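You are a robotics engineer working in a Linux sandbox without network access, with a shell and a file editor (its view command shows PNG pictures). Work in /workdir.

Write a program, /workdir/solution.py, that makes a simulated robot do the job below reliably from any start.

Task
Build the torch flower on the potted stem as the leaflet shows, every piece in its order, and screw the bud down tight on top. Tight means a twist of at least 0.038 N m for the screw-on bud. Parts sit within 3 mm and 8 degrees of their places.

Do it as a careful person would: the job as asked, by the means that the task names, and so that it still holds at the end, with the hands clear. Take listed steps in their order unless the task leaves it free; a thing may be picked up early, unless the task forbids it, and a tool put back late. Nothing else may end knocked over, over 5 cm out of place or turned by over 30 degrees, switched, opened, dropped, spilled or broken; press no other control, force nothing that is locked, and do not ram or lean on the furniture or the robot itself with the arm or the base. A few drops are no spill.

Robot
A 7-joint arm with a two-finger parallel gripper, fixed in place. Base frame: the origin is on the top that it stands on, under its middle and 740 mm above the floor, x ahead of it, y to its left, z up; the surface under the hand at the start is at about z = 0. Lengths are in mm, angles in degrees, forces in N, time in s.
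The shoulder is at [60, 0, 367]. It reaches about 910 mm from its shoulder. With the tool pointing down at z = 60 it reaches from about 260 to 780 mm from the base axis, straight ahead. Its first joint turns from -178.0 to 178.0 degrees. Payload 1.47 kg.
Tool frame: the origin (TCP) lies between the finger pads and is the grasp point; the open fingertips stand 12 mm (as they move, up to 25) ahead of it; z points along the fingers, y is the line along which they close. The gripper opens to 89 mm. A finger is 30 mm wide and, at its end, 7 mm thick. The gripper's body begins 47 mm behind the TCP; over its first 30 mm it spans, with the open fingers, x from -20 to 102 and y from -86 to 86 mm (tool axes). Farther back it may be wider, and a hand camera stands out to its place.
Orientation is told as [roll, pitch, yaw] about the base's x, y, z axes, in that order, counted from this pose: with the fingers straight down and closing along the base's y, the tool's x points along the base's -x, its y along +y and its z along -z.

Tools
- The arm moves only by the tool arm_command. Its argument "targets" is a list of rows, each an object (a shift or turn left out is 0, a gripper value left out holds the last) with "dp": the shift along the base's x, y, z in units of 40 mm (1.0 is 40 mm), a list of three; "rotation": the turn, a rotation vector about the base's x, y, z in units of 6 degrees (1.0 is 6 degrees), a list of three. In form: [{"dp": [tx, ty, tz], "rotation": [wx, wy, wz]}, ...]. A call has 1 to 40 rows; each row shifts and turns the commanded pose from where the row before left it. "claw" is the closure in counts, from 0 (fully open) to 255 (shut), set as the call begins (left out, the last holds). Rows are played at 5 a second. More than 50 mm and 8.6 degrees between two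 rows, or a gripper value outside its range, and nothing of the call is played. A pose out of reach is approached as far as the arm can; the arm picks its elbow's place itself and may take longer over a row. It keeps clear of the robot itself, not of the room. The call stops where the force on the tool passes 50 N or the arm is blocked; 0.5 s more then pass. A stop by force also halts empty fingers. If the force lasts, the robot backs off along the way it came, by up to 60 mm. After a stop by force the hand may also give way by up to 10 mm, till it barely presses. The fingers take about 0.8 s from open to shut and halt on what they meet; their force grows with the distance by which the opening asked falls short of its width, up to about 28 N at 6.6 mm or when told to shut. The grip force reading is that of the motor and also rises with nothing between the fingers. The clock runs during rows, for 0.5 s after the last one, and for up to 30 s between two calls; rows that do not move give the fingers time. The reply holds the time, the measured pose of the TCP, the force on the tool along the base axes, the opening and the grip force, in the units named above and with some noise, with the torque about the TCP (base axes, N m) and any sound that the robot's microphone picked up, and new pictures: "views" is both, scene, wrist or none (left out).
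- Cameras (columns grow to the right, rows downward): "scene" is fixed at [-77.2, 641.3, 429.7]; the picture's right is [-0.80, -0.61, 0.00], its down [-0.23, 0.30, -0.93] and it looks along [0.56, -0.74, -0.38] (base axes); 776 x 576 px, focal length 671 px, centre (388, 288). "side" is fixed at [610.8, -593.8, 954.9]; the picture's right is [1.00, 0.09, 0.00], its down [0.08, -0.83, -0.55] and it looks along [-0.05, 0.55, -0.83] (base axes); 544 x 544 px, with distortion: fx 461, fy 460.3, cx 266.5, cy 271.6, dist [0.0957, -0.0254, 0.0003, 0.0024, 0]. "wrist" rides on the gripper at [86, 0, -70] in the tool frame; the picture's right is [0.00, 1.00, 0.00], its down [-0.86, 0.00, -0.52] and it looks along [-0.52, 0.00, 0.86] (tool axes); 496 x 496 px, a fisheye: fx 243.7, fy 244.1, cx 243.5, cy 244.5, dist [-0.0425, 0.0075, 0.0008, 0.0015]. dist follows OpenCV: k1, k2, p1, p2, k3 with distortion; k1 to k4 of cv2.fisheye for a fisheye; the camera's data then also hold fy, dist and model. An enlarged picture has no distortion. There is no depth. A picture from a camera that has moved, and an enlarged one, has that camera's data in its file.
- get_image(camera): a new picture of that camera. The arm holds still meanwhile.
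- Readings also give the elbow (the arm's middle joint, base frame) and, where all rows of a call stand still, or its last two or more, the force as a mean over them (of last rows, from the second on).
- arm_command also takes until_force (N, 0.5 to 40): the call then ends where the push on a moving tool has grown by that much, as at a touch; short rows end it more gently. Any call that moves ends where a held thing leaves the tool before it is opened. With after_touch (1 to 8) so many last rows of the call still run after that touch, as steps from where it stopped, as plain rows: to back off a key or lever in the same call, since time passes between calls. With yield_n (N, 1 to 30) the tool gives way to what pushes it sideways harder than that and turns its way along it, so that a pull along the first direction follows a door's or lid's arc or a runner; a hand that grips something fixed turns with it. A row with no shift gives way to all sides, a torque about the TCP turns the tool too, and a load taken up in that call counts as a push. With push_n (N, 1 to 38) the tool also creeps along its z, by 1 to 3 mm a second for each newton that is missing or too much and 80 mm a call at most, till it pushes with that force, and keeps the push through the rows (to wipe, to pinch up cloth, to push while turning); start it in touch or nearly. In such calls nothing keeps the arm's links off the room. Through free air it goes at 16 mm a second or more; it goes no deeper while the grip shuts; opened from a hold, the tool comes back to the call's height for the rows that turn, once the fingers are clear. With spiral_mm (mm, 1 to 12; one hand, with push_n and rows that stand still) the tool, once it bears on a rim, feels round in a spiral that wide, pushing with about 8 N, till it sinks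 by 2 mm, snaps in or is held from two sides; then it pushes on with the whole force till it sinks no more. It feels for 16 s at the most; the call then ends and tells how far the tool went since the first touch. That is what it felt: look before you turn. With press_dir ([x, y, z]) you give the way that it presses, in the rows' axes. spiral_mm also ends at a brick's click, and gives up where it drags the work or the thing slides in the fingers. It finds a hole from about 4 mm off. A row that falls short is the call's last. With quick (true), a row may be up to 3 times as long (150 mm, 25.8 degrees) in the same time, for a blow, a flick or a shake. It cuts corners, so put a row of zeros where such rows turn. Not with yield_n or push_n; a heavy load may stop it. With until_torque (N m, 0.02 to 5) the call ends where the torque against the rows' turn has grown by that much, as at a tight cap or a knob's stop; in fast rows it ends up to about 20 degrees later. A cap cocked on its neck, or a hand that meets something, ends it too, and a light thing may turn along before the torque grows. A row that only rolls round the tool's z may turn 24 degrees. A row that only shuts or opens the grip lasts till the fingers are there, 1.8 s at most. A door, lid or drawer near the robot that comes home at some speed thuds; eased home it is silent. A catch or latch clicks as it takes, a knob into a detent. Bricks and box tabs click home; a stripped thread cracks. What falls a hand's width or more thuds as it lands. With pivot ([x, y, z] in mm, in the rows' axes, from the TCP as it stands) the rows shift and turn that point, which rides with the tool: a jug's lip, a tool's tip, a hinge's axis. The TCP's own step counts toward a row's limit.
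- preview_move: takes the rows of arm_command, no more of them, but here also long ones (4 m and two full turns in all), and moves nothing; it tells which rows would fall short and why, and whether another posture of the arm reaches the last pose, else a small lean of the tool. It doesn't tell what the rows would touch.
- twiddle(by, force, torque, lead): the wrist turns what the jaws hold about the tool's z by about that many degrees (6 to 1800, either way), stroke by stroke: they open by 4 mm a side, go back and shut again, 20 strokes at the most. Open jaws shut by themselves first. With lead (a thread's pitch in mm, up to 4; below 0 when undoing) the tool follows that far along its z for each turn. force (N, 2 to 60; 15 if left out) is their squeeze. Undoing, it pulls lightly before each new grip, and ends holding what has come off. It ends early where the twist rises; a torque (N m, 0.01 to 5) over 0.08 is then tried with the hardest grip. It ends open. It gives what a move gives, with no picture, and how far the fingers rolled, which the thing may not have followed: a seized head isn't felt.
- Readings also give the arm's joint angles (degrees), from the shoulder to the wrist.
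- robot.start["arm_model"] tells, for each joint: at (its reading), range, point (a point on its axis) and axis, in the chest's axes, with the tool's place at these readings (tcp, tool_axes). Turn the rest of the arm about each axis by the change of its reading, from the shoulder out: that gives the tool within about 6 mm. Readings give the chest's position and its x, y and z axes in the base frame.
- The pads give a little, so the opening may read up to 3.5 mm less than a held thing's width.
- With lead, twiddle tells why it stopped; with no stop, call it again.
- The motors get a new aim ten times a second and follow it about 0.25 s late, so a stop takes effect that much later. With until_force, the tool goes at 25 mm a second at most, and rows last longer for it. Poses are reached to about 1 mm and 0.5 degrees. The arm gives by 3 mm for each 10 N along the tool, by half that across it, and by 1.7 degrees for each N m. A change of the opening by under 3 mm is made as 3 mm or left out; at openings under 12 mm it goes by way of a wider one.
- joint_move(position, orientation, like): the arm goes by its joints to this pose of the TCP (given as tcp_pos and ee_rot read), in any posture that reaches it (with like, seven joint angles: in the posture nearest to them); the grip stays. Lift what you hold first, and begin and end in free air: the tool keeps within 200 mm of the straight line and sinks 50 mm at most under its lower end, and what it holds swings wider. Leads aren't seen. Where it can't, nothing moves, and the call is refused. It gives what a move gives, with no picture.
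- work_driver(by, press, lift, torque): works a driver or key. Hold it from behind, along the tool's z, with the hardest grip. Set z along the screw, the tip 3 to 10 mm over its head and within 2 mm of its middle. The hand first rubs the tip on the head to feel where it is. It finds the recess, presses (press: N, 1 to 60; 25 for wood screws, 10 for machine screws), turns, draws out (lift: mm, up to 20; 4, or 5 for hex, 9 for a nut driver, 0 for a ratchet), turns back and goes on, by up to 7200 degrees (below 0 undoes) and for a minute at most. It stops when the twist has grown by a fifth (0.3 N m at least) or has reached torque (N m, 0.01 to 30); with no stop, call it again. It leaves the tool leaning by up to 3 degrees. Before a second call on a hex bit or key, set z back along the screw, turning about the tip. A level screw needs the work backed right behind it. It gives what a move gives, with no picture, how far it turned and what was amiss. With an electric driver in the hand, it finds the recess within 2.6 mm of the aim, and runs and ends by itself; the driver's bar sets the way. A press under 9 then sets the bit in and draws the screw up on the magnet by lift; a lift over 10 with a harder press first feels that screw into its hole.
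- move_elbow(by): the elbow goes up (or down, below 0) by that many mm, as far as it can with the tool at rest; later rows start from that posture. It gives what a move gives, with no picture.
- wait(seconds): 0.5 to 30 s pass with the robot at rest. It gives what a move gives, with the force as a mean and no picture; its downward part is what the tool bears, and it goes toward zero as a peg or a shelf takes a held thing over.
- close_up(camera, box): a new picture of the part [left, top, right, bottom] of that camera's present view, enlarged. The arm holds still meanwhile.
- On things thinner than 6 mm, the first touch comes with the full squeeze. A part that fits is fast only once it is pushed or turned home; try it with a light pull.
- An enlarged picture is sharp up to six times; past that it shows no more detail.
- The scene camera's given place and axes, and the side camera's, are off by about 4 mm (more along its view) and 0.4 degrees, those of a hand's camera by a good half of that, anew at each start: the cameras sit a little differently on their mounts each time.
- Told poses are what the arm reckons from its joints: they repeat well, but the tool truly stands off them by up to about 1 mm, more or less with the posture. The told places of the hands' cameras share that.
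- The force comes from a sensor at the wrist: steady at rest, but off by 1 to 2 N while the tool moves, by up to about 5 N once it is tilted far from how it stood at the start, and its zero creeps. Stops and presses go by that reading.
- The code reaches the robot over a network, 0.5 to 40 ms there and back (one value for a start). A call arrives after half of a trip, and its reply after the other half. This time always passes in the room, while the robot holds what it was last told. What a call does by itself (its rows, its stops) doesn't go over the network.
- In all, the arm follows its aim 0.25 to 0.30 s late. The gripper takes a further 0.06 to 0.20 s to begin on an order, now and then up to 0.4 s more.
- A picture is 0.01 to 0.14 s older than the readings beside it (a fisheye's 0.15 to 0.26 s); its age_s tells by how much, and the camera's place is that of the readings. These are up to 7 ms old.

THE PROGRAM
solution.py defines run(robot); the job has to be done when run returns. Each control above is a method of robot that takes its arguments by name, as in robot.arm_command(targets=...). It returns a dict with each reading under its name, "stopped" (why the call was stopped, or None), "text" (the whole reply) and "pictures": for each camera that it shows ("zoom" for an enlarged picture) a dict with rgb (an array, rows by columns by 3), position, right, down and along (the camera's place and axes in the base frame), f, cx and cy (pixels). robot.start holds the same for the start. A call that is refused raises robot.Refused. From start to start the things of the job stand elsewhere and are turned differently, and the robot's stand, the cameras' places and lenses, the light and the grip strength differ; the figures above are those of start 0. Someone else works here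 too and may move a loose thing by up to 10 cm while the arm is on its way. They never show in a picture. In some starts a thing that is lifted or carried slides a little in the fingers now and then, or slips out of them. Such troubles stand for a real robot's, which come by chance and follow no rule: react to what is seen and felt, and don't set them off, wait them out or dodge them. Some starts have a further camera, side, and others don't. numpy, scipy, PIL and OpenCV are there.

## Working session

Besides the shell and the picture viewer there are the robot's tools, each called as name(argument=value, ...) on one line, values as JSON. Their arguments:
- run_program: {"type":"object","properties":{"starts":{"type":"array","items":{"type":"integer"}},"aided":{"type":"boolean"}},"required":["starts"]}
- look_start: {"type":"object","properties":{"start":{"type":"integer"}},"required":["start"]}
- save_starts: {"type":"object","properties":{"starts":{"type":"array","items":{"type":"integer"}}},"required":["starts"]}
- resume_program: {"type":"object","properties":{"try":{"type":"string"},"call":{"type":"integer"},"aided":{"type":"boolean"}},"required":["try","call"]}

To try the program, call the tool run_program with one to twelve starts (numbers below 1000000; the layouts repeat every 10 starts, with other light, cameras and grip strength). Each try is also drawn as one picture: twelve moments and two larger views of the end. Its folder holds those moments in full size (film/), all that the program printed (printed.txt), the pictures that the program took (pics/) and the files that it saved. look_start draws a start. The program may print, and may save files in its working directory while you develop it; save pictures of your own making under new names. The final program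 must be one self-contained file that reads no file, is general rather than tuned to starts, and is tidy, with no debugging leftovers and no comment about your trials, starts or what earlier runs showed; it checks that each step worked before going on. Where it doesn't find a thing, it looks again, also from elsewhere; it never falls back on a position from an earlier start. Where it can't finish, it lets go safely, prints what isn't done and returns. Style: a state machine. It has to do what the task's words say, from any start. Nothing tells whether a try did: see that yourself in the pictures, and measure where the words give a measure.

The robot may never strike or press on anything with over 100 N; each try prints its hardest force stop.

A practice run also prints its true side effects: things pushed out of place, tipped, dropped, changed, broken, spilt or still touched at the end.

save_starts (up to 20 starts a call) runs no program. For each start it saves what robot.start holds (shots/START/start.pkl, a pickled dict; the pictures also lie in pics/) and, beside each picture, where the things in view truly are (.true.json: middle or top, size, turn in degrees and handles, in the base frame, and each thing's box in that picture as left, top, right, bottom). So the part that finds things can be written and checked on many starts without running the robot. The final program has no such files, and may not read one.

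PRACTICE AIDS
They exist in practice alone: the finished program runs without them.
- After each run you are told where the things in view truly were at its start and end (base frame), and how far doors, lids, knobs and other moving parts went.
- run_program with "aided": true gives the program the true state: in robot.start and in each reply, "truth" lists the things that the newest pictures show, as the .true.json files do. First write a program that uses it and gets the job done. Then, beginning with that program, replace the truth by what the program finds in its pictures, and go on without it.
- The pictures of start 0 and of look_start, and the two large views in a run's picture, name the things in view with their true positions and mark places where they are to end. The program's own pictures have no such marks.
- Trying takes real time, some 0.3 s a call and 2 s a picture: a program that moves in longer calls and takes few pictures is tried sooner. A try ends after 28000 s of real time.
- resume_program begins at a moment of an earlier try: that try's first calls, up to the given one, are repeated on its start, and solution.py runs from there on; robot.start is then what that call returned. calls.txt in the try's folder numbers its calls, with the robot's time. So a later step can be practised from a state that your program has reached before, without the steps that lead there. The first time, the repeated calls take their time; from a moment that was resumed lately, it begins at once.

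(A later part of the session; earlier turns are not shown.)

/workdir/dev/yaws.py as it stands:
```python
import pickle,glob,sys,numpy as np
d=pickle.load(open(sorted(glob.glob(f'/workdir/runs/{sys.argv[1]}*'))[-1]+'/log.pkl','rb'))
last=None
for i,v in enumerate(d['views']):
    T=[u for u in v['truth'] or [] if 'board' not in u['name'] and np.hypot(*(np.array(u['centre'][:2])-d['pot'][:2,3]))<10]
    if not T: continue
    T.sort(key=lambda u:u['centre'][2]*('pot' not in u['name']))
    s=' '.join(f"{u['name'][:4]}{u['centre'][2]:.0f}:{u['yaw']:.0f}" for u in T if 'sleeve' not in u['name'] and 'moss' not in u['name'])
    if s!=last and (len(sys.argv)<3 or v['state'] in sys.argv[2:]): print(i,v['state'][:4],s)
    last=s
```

```bash
cd /workdir && cat src/f_robot.py; cat dev/dbg.py
```

```text
# ---------------------------------------------------------------------------------------------
# Moving and looking.
# ---------------------------------------------------------------------------------------------

class Slipped(Exception):
    """What the hand held is no longer in it."""


class Blocked(Exception):
    """The tool did not get to where it was sent."""


class Hand:
    """The robot's controls, in terms of poses of the tool."""

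    def __init__(self, robot):
        self.robot, self.reading, self.arm = robot, robot.start, Arm(robot.start)
        self.lens, self.bias, self.held_width = Lens(), np.zeros(3), None
        self.fisheye = self.view(robot.start["pictures"]["wrist"])
        self.aim, self.level, self.came_from = self.tool, CARRY_LEVEL, self.joints

    @property
    def tool(self):
        axes = Rotation.from_euler("xyz", self.reading["ee_rot"], degrees=True).as_matrix()
        return pose(self.reading["tcp_pos"] + self.bias, axes @ FINGERS_DOWN)

    @property
    def joints(self):
        return np.radians(self.reading["joint angles"])

    @property
    def opening(self):
        return self.reading["grip_width"]

    @property
    def twist(self):
        return self.reading["torque"][2]

    @property
    def wrist(self):
        return self.reading["joint angles"][6]

    @property
    def back(self):
        """The heading of the hand's back, while its fingers point down."""
        return back_of(self.tool)

    def command(self, control, course, **arguments):
        """Runs a control that should lead along a course of poses; tells whether it did."""
        reply = getattr(self.robot, control)(**arguments)
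        self.came_from = self.joints
        self.reading = {**self.reading, **reply}
        tool = self.tool
        if reply["stopped"]:
            course = np.concatenate([between(p, q, np.linspace(0, 1, 30))
                                     for p, q in zip([self.aim, *course], course)])
            course = [course[(distance(course, tool) + angle_between(course, tool)).argmin()]]
        near = distance(course[-1], tool) < 6 and angle_between(course[-1], tool) < 3
        self.aim = course[-1] if near else tool
        if self.held_width and (self.opening < 0.5 * self.held_width or "left" in str(reply["stopped"])):
            self.held_width, self.aim = None, tool
            raise Slipped
        return near and not reply["stopped"]

    def follow(self, legs, rest=0, **arguments):
        """Goes straight through legs of (pose, mm per row); tells whether it got to the end."""
        rows, aims = [], [self.aim]
        for target, step in legs:
            shift = target[:3, 3] - aims[-1][:3, 3]
            spin = np.degrees(rotation_vector(target[:3, :3] @ aims[-1][:3, :3].T))
            count = max(1, math.ceil(max(norm(shift) / step, norm(spin) / 7)))
            rows += [{"dp": (shift / count / 40).tolist(), "rotation": (spin / count / 6).tolist()}] * count
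            aims += list(between(aims[-1], target, np.arange(1, count + 1) / count))
        rows, aims = rows + [{}] * rest, aims[1:] + aims[-1:] * rest
        return all(self.command("arm_command", aims[i:i + 40], targets=rows[i:i + 40], **arguments)
                   for i in range(0, len(rows), 40))

    def move(self, *targets, step=35, rest=0):
        if not self.follow([(target, step) for target in targets], rest):
            raise Blocked

    def feel(self, legs, force=4.0):
        """Follows legs till something pushes back; tells whether something did."""
        return not self.follow(legs, until_force=force)

    def retreat(self):
        """Goes back a part of the way that the last move came."""
        course = self.arm.forward(np.linspace(self.joints, self.came_from, 9)[1:4])[0]
        self.follow([(tool, 15) for tool in course])

    def pause(self):
        self.command("wait", [self.aim], seconds=0.5)

    def steady_twist(self):
        twists = [self.twist]
        for _ in range(3):
            self.pause()
            twists.append(self.twist)
        return np.mean(twists)

    def open(self, opening):
        self.held_width = None
        claw = round(float(np.clip(255 * (1 - opening / WIDEST), 0, 255)))
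        self.command("arm_command", [self.aim], targets=[{}], claw=claw)

    def let_go(self, opening):
        self.open(opening)
        self.follow([(backed_off(self.aim), 12)])

    def grip(self, width, gently=False):
        """Closes the fingers; tells whether they hold something about that wide."""
        asked = width - 6.5 if gently else 0
        self.open(asked)
        if max(width - 8, asked + 1.2) < self.opening < width + 3:
            self.held_width = self.opening
        return self.held_width is not None

    def roll(self, degrees, step, torque=None):
        """Turns about the tool's z, following the thread if it holds; tells whether it got round."""
        count = math.ceil(abs(degrees) / step)
        turns = degrees * np.arange(1, count + 1) / count
        lead = THREAD_PITCH / 360 * bool(self.held_width)
        row = {"dp": [0, 0, -lead * turns[0] / 40], "rotation": [0, 0, -turns[0] / 6]}
        return self.command("arm_command", raised(self.aim @ turn(UP, turns), -lead * turns),
                            targets=[row] * count, **({"until_torque": torque} if torque else {}))

    def overhead(self, tool, like, points, room):
        """A pose and posture with these points over the plant, as far as reach and shelf allow."""
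        high = aloft(tool, points, self.level)
        highs = shifted(high, np.outer((0, -15, -30, -50, -75), outward(high)))
        joints, reached = self.arm.solve(highs, like)
        i = (reached * np.minimum(joints[:, 3], LEAST_BEND)).argmax()
        high = raised(highs[i], min(room.headroom(self.arm.links(joints[i])), 0))
        return high, *self.arm.solve(high, joints[i])

    def rise(self, room, points=None):
        """Lifts the hand, or these points of it and of what it holds, over the plant."""
        points = hand_skin(self.opening) if points is None else points
        high = self.overhead(self.aim, self.joints, points, room)[0]
        if distance(high, self.aim) > 3:
            self.move(high)

    def travel(self, target, like, room, load=np.zeros((0, 3))):
        """Goes up, across over the plant and down to a pose, with the arm's posture near like."""
        points = np.concatenate([hand_skin(self.opening)[::2], load])
        self.rise(room, points)
        high, last, reached = self.overhead(target, like, points, room)
        if not reached:
            raise Blocked
        for joints in self.stages(self.joints, last, points, room, 3):
            self.swing(joints)
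        self.move(high, target, rest=1)

    def stages(self, first, last, points, room, depth):
        """Postures on the way from first to last, so close that the tool keeps to a free course."""
        path = np.linspace(first, last, 15)
        tools = self.arm.forward(path)[0]
        places = tools[:, :3, 3]
        plain = (norm(places - np.linspace(places[0], places[-1], 15)).max() < 120
                 and places[:, 2].min() > places[[0, -1], 2].min() - 15
                 and places[:, 2].max() < places[[0, -1], 2].max() + 25
                 and room.gap(carry(tools[2:-2], points), room.wide).min() > 8
                 and room.clears_arm(self.arm, path[2:-2]).all())
        if plain or not depth:
            return [last]
        radius = np.clip(norm((places[[0, -1]] - BASE)[:, :2]).mean(), 390, 470)
        halfway = BASE + radius * outward(tools[7]) + places[[0, -1], 2].mean() * UP
        joints = self.arm.bent_to(path[7], halfway)
        high = self.overhead(self.arm.forward(joints)[0], joints, points, room)[0]
        joints = self.arm.bent_to(joints, high[:3, 3])
        return (self.stages(first, joints, points, room, depth - 1)
                + self.stages(joints, last, points, room, depth - 1))

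    def swing(self, joints):
        """Goes to a posture by the joints, or else along the course that these would take."""
        target = self.arm.forward(joints)[0]
        axes = target[:3, :3] @ FINGERS_DOWN
        yaw = math.degrees(math.atan2(axes[1, 0], axes[0, 0]))
        rest = turn(UP, -yaw)[:3, :3] @ axes
        orientation = np.degrees(np.arctan2(-rest[[1, 2], [2, 0]], rest[[1, 0], [1, 0]])).tolist() + [yaw]
        try:
            there = self.command("joint_move", [target], position=(target[:3, 3] - self.bias).tolist(),
                                 orientation=orientation, like=np.degrees(joints).tolist())
        except self.robot.Refused:
            count = 2 + int(np.abs(joints - self.joints).max() / 0.1)
            course = self.arm.forward(np.linspace(self.joints, joints, count)[1:])[0]
            there = self.follow([(tool, 45) for tool in course])
        if not there:
            raise Blocked

    def view(self, picture):
        seat = pose(picture["position"], squared_up([picture[k] for k in ("right", "down", "along")]))
        tool = seat @ inverse(CAMERA)
        self.bias = tool[:3, 3] - self.reading["tcp_pos"]
        return View(picture, tool, self.opening, self.lens)

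    def look(self):
        reply = self.robot.get_image(camera="wrist")
        self.reading = {**self.reading, **reply}
        return self.view(reply["pictures"]["wrist"])

    def look_at(self, point, radius):
        """An enlarged picture of the ball of that radius about a point."""
        wide = self.fisheye
        wide.tool = self.tool
        half = np.clip(1.1 * wide.focal[0] * math.asin(min(radius / norm(point - wide.eye), 0.9)), 21, 150)
        middle = np.clip(wide.project(point), half + 1, wide.size - half - 1)
        corner = np.round(middle - half).astype(int)
        reply = self.robot.close_up(camera="wrist", box=[*corner.tolist(), *(corner + int(2 * half)).tolist()])
        self.reading = {**self.reading, **reply}
        return self.view(reply["pictures"]["zoom"])


# ======================= development logging =======================
import resource, pickle, time, traceback, io, zlib, base64
np.set_printoptions(precision=1, suppress=True, linewidth=200)
LOG = open('log.txt', 'w'); FITS = []; VIEWS = []; TRUTH = {}; J = [None]
def say(*a):
    print(*a, file=LOG, flush=True)
def f1(x): return np.round(np.asarray(x, float), 1).tolist()
class Spy:
    def __init__(s, robot): s.r = robot; s.start = robot.start; s.Refused = robot.Refused; s.n = 0
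    def __getattr__(s, name):
        def call(**k):
            short = {a: (len(b) if a == 'targets' else f1(b) if isinstance(b, list) else b) for a, b in k.items() if a not in ('orientation', 'camera', 'box')}
            try: r = getattr(s.r, name)(**k)
            except s.Refused as e:
                say('   !REFUSED', name, short, e); raise
            s.n += 1
            if r.get('truth'): TRUTH['now'] = r['truth']
            if name not in ('get_image', 'close_up'):
                extra = [l for l in r['text'].split('\n') if l and not l.startswith(('time', 'tcp_pos', 'ee_rot', 'force', 'torque', 'grip_w', 'grasp_f', 'joint a', 'elbow', 'chest', 'joints allow', 'mean force', 'force stops so', 'stops so'))]
                say(f"   c{s.n} {r['time']:.0f}s {name[:5]}", short, r['tcp_pos'], 'F', r['force'], 'T', r['torque'][2], 'w', r['grip_width'], np.round(r['joint angles']).astype(int).tolist(), *(['!', r['stopped']] if r['stopped'] else []), *extra)
            return r
        return call
_command = Hand.command
def command(self, control, course, **k):
    r = _command(self, control, course, **k)
    if J[0] and J[0].state_name == 'thread':
        j = J[0]; say('     off', f1(self.tool[:3, 3] - self.aim[:3, 3]), f'{angle_between(self.tool, self.aim):.1f}deg base', f1((self.tool @ j.held)[:3, 3] - j.pot[:3, 3]), 'aimbase', f1((self.aim @ j.held)[:2, 3] - j.pot[:2, 3]), f'tilt {tilt(self.tool @ j.held):.1f}')
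    return r
Hand.command = command
_view = Hand.view
def view(self, picture):
    v = _view(self, picture); v.id = len(VIEWS); v.truth = TRUTH.get('now')
    VIEWS.append(dict(pic={**picture, 'rgb': cv2.imencode('.png', picture['rgb'])[1]}, tool=v.tool, opening=v.opening, truth=v.truth, state=J[0] and J[0].state_name))
    return v
Hand.view = view
def true_err(t, truth):
    c = [u for u in truth or [] if u['name'] == t.kind.name or (t.kind.name in ('stem', 'pot') and 'pot' in u['name'])]
    if not c: return ''
    u = min(c, key=lambda u: norm(u['centre'] - t.middle)); e = t.middle - u['centre']
    if t.kind.name in ('stem', 'pot'): return f"err{f1(e[:2])}"
    ti = tilt(t.pose); y = heading(t.pose)
    return f"err{f1(e)} tilt {ti:.1f}/{u['tilt']} " + (f"yawerr {wrap(y - u['yaw'], 360 / t.kind.folds):.1f}" if t.kind.folds and ti < 20 else '')
_fit = Fit.__init__
def fit(self, kind, guess, views, reach, spread=(15, 15, 15, 10, 10, 10), others=(), frame=np.eye(4)):
    _fit(self, kind, guess, views, reach, spread, others, frame)
    st = J[0].state_name
    FITS.append(dict(state=st, n=len(J[0].stack), kind=kind.name, guess=guess, pose=self.pose, views=[v.id for v in views], match=self.match, reach=reach, spread=spread, frame=frame, others=[(o.kind.name, o.pose) for o in others]))
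    if st not in ('survey', 'search') or kind.name in ('pot', 'stem'):
        say(f'  fit#{len(FITS) - 1} {kind.name} {self.match:.2f} moved {f1(self.middle - Thing(kind, guess).middle)} {angle_between(guess, self.pose):.1f}deg', true_err(self, views[-1].truth if views else None))
Fit.__init__ = fit
_find = find_part
def find_part(kind, views, others, around=None, enough=0.6):
    t0 = time.time(); f = _find(kind, views, others, around, enough)
    truth = sum([v.truth or [] for v in views], [])
    say('  found', kind.name, *((f'{f.match:.2f}', f1(f.middle), true_err(f, truth)) if f else ('NONE',)), f'{time.time() - t0:.1f}s')
    return f
SEQ = []; SNAPS = []
ALLKINDS = {k.name: k for k in [*(k for k, _ in LEAFLET), POT, STEM]}
def freeze(job):
    class P(pickle.Pickler):
        def persistent_id(s, o):
            if isinstance(o, Kind): return ('kind', o.name)
            if isinstance(o, Spy): return ('robot',)
            if isinstance(o, State): return ('state', o.name)
            if isinstance(o, Grasps): return next(('grasps', k.name, i) for k in (job.plan.thing.kind,) for i, g in enumerate(grasps_of(k)) if g is o)
        def reducer_override(s, o):
            if isinstance(o, type) and o.__module__ == Job.__module__: return (eval, (f'__import__("builtins").CLS["{o.__name__}"]',))
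            return NotImplemented
    h = job.hand; keep = h.reading, h.fisheye.rgb, h.fisheye.maps
    h.reading = {k: v for k, v in h.reading.items() if k not in ('pictures', 'truth')}; h.fisheye.rgb = None; h.fisheye.maps = {}
    b = io.BytesIO(); P(b).dump(job); h.reading, h.fisheye.rgb, h.fisheye.maps = keep
    return zlib.compress(b.getvalue(), 1)
def thaw(data, robot):
    import builtins; builtins.CLS = globals()
    class U(pickle.Unpickler):
        def persistent_load(s, p): return robot if p[0] == 'robot' else ALLKINDS[p[1]] if p[0] == 'kind' else State[p[1]] if p[0] == 'state' else grasps_of(ALLKINDS[p[1]])[min(p[2], len(ALLKINDS[p[1]].grips) - 1)]
    return U(io.BytesIO(zlib.decompress(data))).load()
def wrap_state(name):
    inner = getattr(Job, name)
    def outer(self):
        if len(self.stack) >= globals().get('STOP_AT', 99): return State.END
        self.state_name = name; say(f'{name.upper()} {len(self.stack)} {self.kind.name if len(self.stack) < 14 else ""} real {time.time() - T0:.0f}s'); SEQ.append((len(self.stack), name))
        if name in ('choose', 'adjust', 'screw', 'search', 'thread', 'carry', 'survey'): SNAPS.append((self.hand.robot.n, name, len(self.stack), freeze(self)))
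        try: r = inner(self)
        except Exception as e:
            say('  !EXC', repr(e)); SEQ.append((len(self.stack), type(e).__name__.upper())); raise
        if name == 'choose' and self.plan and not self.plan.to_stem: say('  ASIDE', self.plan.cost, self.plan.jaws.width, f1(self.plan.pick[:3, 3]), f1(self.plan.home[:3, 3]))
        elif name in ('choose', 'adjust') and self.plan and r is not State.SEARCH and self.plan.to_stem:
            p = self.plan; i = np.argmin(np.abs(p.jaws.poses - inverse(p.thing.pose) @ p.pick).sum((1, 2)))
            say(f'  plan cost {p.cost:.1f} lean {p.jaws.leans[i]} wtilt {180 - tilt(p.pick):.0f} contact {p.jaws.contact[i]:.1f} drop {max(0, STEM_TOP - self.level - p.jaws.stem_room[i]):.0f} brush {p.jaws.brushes[i]:.1f} width {p.jaws.width} pick {f1(p.pick[:3, 3])}')
        if name in ('stroke', 'tighten', 'regrip'):
            T = {u['name']: u for u in TRUTH.get('now', [])}; b, p = T.get('screw-on bud'), T.get('weighted stem pot')
            say(f'  turned {self.turned:.0f} zero {self.unloaded:.3f} z {self.on_stem.pose[2, 3]:.1f}', *(['pot', f1(p['centre'][:2]), p['yaw'], 'rel', (b['yaw'] - p['yaw']) % 360] if b and p and name == 'regrip' else []))
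        if name == 'survey': say('  lens', f1(self.hand.lens.seat[:3, 3]), self.hand.lens.cast.round(2).tolist(), 'pot', self.pot is not None and f1(self.pot[:2, 3]))
        return r
    setattr(Job, name, outer)
for s in State:
    if s.name != 'END': wrap_state(s.name.lower())
Job.state_name = 'start'
def run(robot):
    global T0
    T0 = time.time(); first = State.SURVEY
    if 'RESUME' in globals():
        spy = Spy(robot); spy.n = RESUME[0]; job = J[0] = thaw(base64.b64decode(RESUME[2]), spy); first = State[RESUME[1].upper()]
        for k, v in globals().get('DEFAULTS', {}).items(): job.__dict__.setdefault(k, v)
    else: job = J[0] = Job(Spy(robot))
    try:
        first = globals().get('prepare', lambda job: None)(job) or first
        job.run(first)
    except Exception:
        traceback.print_exc(); say(traceback.format_exc())
    usual = ['choose', 'reach', 'pick', 'carry', 'thread', 'release', 'inspect']
    print('; '.join(f"{n}:" + ' '.join(q) for n in range(15) for q in [[s for k, s in SEQ if k == n]] if q and q != usual))
    say('RSS', resource.getrusage(0).ru_maxrss // 1024, 'cpu', round(time.process_time()), 'real', round(time.time() - T0))
    say('STACK', [(t.kind.name, round(float(wrap(heading(t.pose) - job.facing - y, 360 / t.kind.folds)), 1)) for t, (_, y) in zip(job.stack, LEAFLET) if t.kind.folds])
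    pickle.dump(SNAPS, open('snaps.pkl', 'wb'))
    pickle.dump(dict(views=VIEWS, fits=FITS, seat=job.hand.lens.seat, cast=job.hand.lens.cast, pot=job.pot, facing=job.facing, fixed=cv2.imencode('.png', job.fixed.astype(np.uint16))[1],
                     loose=[(t.kind.name, t.pose) for t in job.loose], stack=[(t.kind.name, t.pose) for t in job.stack], arm={k: robot.start.get(k) for k in ('arm_model', 'chest position')}), open('log.pkl', 'wb'))
```

```bash
cd /workdir && python dev/yaws.py 041_start84 | tail -22 | cut -c1-200; echo; python dev/yaws.py 041_start87 | tail -18| cut -c1-200
```

```text
206 insp weig118:89 ribb57:108 leaf71:-70 leaf101:17 caly128:-110 larg142:-70 medi157:109
265 insp weig118:89 ribb57:108 leaf71:-70 leaf101:17 caly128:-110 larg142:-70 medi157:109 smal176:162
271 insp weig118:89 ribb57:108 leaf71:-70 leaf101:17 caly128:-110 larg142:-70 medi157:109 smal176:162 wide196:128
277 insp weig118:89 ribb57:108 leaf71:-70 leaf101:17 caly128:-110 larg142:-70 medi157:109 smal176:162 wide196:128 medi212:151
510 thre weig118:89 ribb57:108 leaf71:-70 leaf101:17 caly128:-110 larg142:-70 medi157:109 smal176:162 wide196:128 medi212:151 narr261:128
511 insp weig118:89 ribb57:108 leaf71:-70 leaf101:17 caly128:-110 larg142:-70 medi157:109 smal176:162 wide196:128 medi212:151 narr227:130
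578 insp weig118:89 ribb57:108 leaf71:-70 leaf101:17 caly128:-110 larg142:-70 medi157:109 smal176:162 wide196:128 medi212:151 narr227:130 scre260:82
585 sear weig118:87 ribb57:105 leaf71:-73 leaf101:15 caly128:-113 larg142:-72 medi157:107 smal176:159 wide196:120 medi212:138 narr227:95 scre260:82
589 surv weig118:87 ribb57:105 leaf71:-74 leaf101:14 caly128:-114 larg142:-74 medi157:106 smal176:158 wide196:119 medi212:136 narr227:90 scre260:76
638 regr weig118:86 ribb57:105 leaf71:-74 leaf101:13 caly128:-115 larg142:-74 medi157:106 smal176:157 wide196:119 medi212:135 narr227:89 scre259:-153
640 regr weig118:86 ribb57:105 leaf71:-74 leaf101:13 caly128:-115 larg142:-74 medi157:106 smal176:157 wide196:119 medi212:135 narr227:89 scre259:-22
642 regr weig118:86 ribb57:104 leaf71:-74 leaf101:13 caly128:-115 larg142:-74 medi157:106 smal176:157 wide196:119 medi212:135 narr227:89 scre258:109
644 regr weig118:86 ribb57:104 leaf71:-75 leaf101:13 caly128:-115 larg142:-74 medi157:105 smal176:157 wide196:119 medi212:135 narr227:89 scre257:-118
646 regr weig118:86 ribb57:104 leaf71:-75 leaf101:13 caly128:-115 larg142:-75 medi157:105 smal176:157 wide196:118 medi212:135 narr227:88 scre257:13
648 regr weig118:86 ribb57:104 leaf71:-75 leaf101:13 caly128:-115 larg142:-74 medi157:106 smal176:157 wide196:119 medi212:135 narr227:89 scre256:144
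650 regr weig118:86 ribb57:104 leaf71:-75 leaf101:13 caly128:-115 larg142:-75 medi157:105 smal176:157 wide196:118 medi212:135 narr227:88 scre255:-86
652 regr weig118:86 ribb57:104 leaf71:-75 leaf101:13 caly128:-115 larg142:-75 medi157:105 smal176:157 wide196:119 medi212:135 narr227:89 scre255:45
654 regr weig118:86 ribb57:104 leaf71:-75 leaf101:13 caly128:-115 larg142:-75 medi157:105 smal176:157 wide196:118 medi212:135 narr227:88 scre254:176
656 regr weig118:86 ribb57:104 leaf71:-75 leaf101:13 caly128:-116 larg142:-75 medi157:105 smal176:157 wide196:118 medi212:135 narr227:88 scre254:111
657 regr weig118:85 ribb57:104 leaf71:-76 leaf101:12 caly128:-116 larg142:-75 medi157:104 smal176:156 wide196:118 medi212:134 narr227:88 scre254:87
658 regr weig118:78 ribb57:97 leaf71:-82 leaf101:5 caly128:-123 larg142:-82 medi157:98 smal176:149 wide196:111 medi212:127 narr227:81 scre254:71
659 insp weig118:66 ribb57:84 leaf71:-95 leaf101:-7 caly128:-136 larg142:-95 medi157:85 smal176:137 wide196:98 medi212:115 narr227:68 scre254:58

390 adju weig118:-128 ribb57:161 leaf71:-20 leaf101:-110 caly128:161 larg142:-173 medi157:9 smal176:-145 wide196:2 medi211:-95 narr226:109
391 adju weig118:-128 ribb57:161 leaf71:-20 leaf101:-110 caly128:161 larg142:-172 medi157:9 smal176:-144 wide196:2 medi211:-94 narr226:111
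392 insp weig118:-128 ribb57:161 leaf71:-20 leaf101:-110 caly128:161 larg142:-172 medi157:9 smal176:-144 wide196:2 medi212:-94 narr227:111
441 insp weig118:-128 ribb57:161 leaf71:-20 leaf101:-110 caly128:161 larg142:-172 medi157:9 smal176:-144 wide196:2 medi212:-94 narr227:111 scre260:-46
451 sear weig118:-128 ribb57:161 leaf71:-20 leaf101:-110 caly128:163 larg142:-169 medi157:11 smal176:-144 wide196:0 medi212:-107 narr227:89 scre260:-46
453 surv weig118:-127 ribb57:162 leaf71:-19 leaf101:-109 caly128:163 larg142:-169 medi157:11 smal176:-144 wide196:0 medi212:-107 narr227:93 scre260:-46
492 regr weig118:-129 ribb57:160 leaf71:-21 leaf101:-111 caly128:161 larg142:-171 medi157:9 smal176:-146 wide196:-2 medi212:-109 narr227:91 scre259:85
494 regr weig118:-129 ribb57:160 leaf71:-21 leaf101:-111 caly128:161 larg142:-171 medi157:9 smal176:-146 wide196:-2 medi212:-109 narr227:91 scre259:-145
496 regr weig118:-129 ribb57:160 leaf71:-21 leaf101:-111 caly128:161 larg142:-171 medi157:9 smal176:-146 wide196:-2 medi212:-109 narr227:91 scre258:-16
498 regr weig118:-129 ribb57:160 leaf71:-21 leaf101:-111 caly128:161 larg142:-171 medi157:9 smal176:-146 wide196:-2 medi212:-109 narr227:91 scre257:114
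500 regr weig118:-129 ribb57:160 leaf71:-21 leaf101:-111 caly128:161 larg142:-171 medi157:9 smal176:-146 wide196:-2 medi212:-109 narr227:91 scre257:-115
502 regr weig118:-129 ribb57:159 leaf71:-21 leaf101:-111 caly128:161 larg142:-171 medi157:9 smal176:-146 wide196:-2 medi212:-109 narr227:91 scre256:14
504 regr weig118:-130 ribb57:159 leaf71:-21 leaf101:-111 caly128:161 larg142:-171 medi157:9 smal176:-146 wide196:-2 medi212:-109 narr227:91 scre255:145
506 regr weig118:-130 ribb57:159 leaf71:-21 leaf101:-111 caly128:161 larg142:-171 medi157:9 smal176:-146 wide196:-2 medi212:-109 narr227:91 scre255:-85
508 regr weig118:-130 ribb57:159 leaf71:-21 leaf101:-111 caly128:161 larg142:-171 medi157:9 smal176:-146 wide196:-2 medi212:-109 narr227:91 scre254:45
510 regr weig118:-130 ribb57:159 leaf71:-21 leaf101:-111 caly128:161 larg142:-171 medi157:9 smal176:-146 wide196:-2 medi212:-109 narr227:91 scre254:-10
511 regr weig118:-130 ribb57:158 leaf71:-22 leaf101:-112 caly128:160 larg142:-171 medi157:9 smal176:-147 wide196:-2 medi212:-110 narr227:91 scre254:-36
512 insp weig118:-132 ribb57:157 leaf71:-23 leaf101:-113 caly128:159 larg142:-173 medi157:7 smal176:-148 wide196:-4 medi212:-111 narr227:89 scre254:-50
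```

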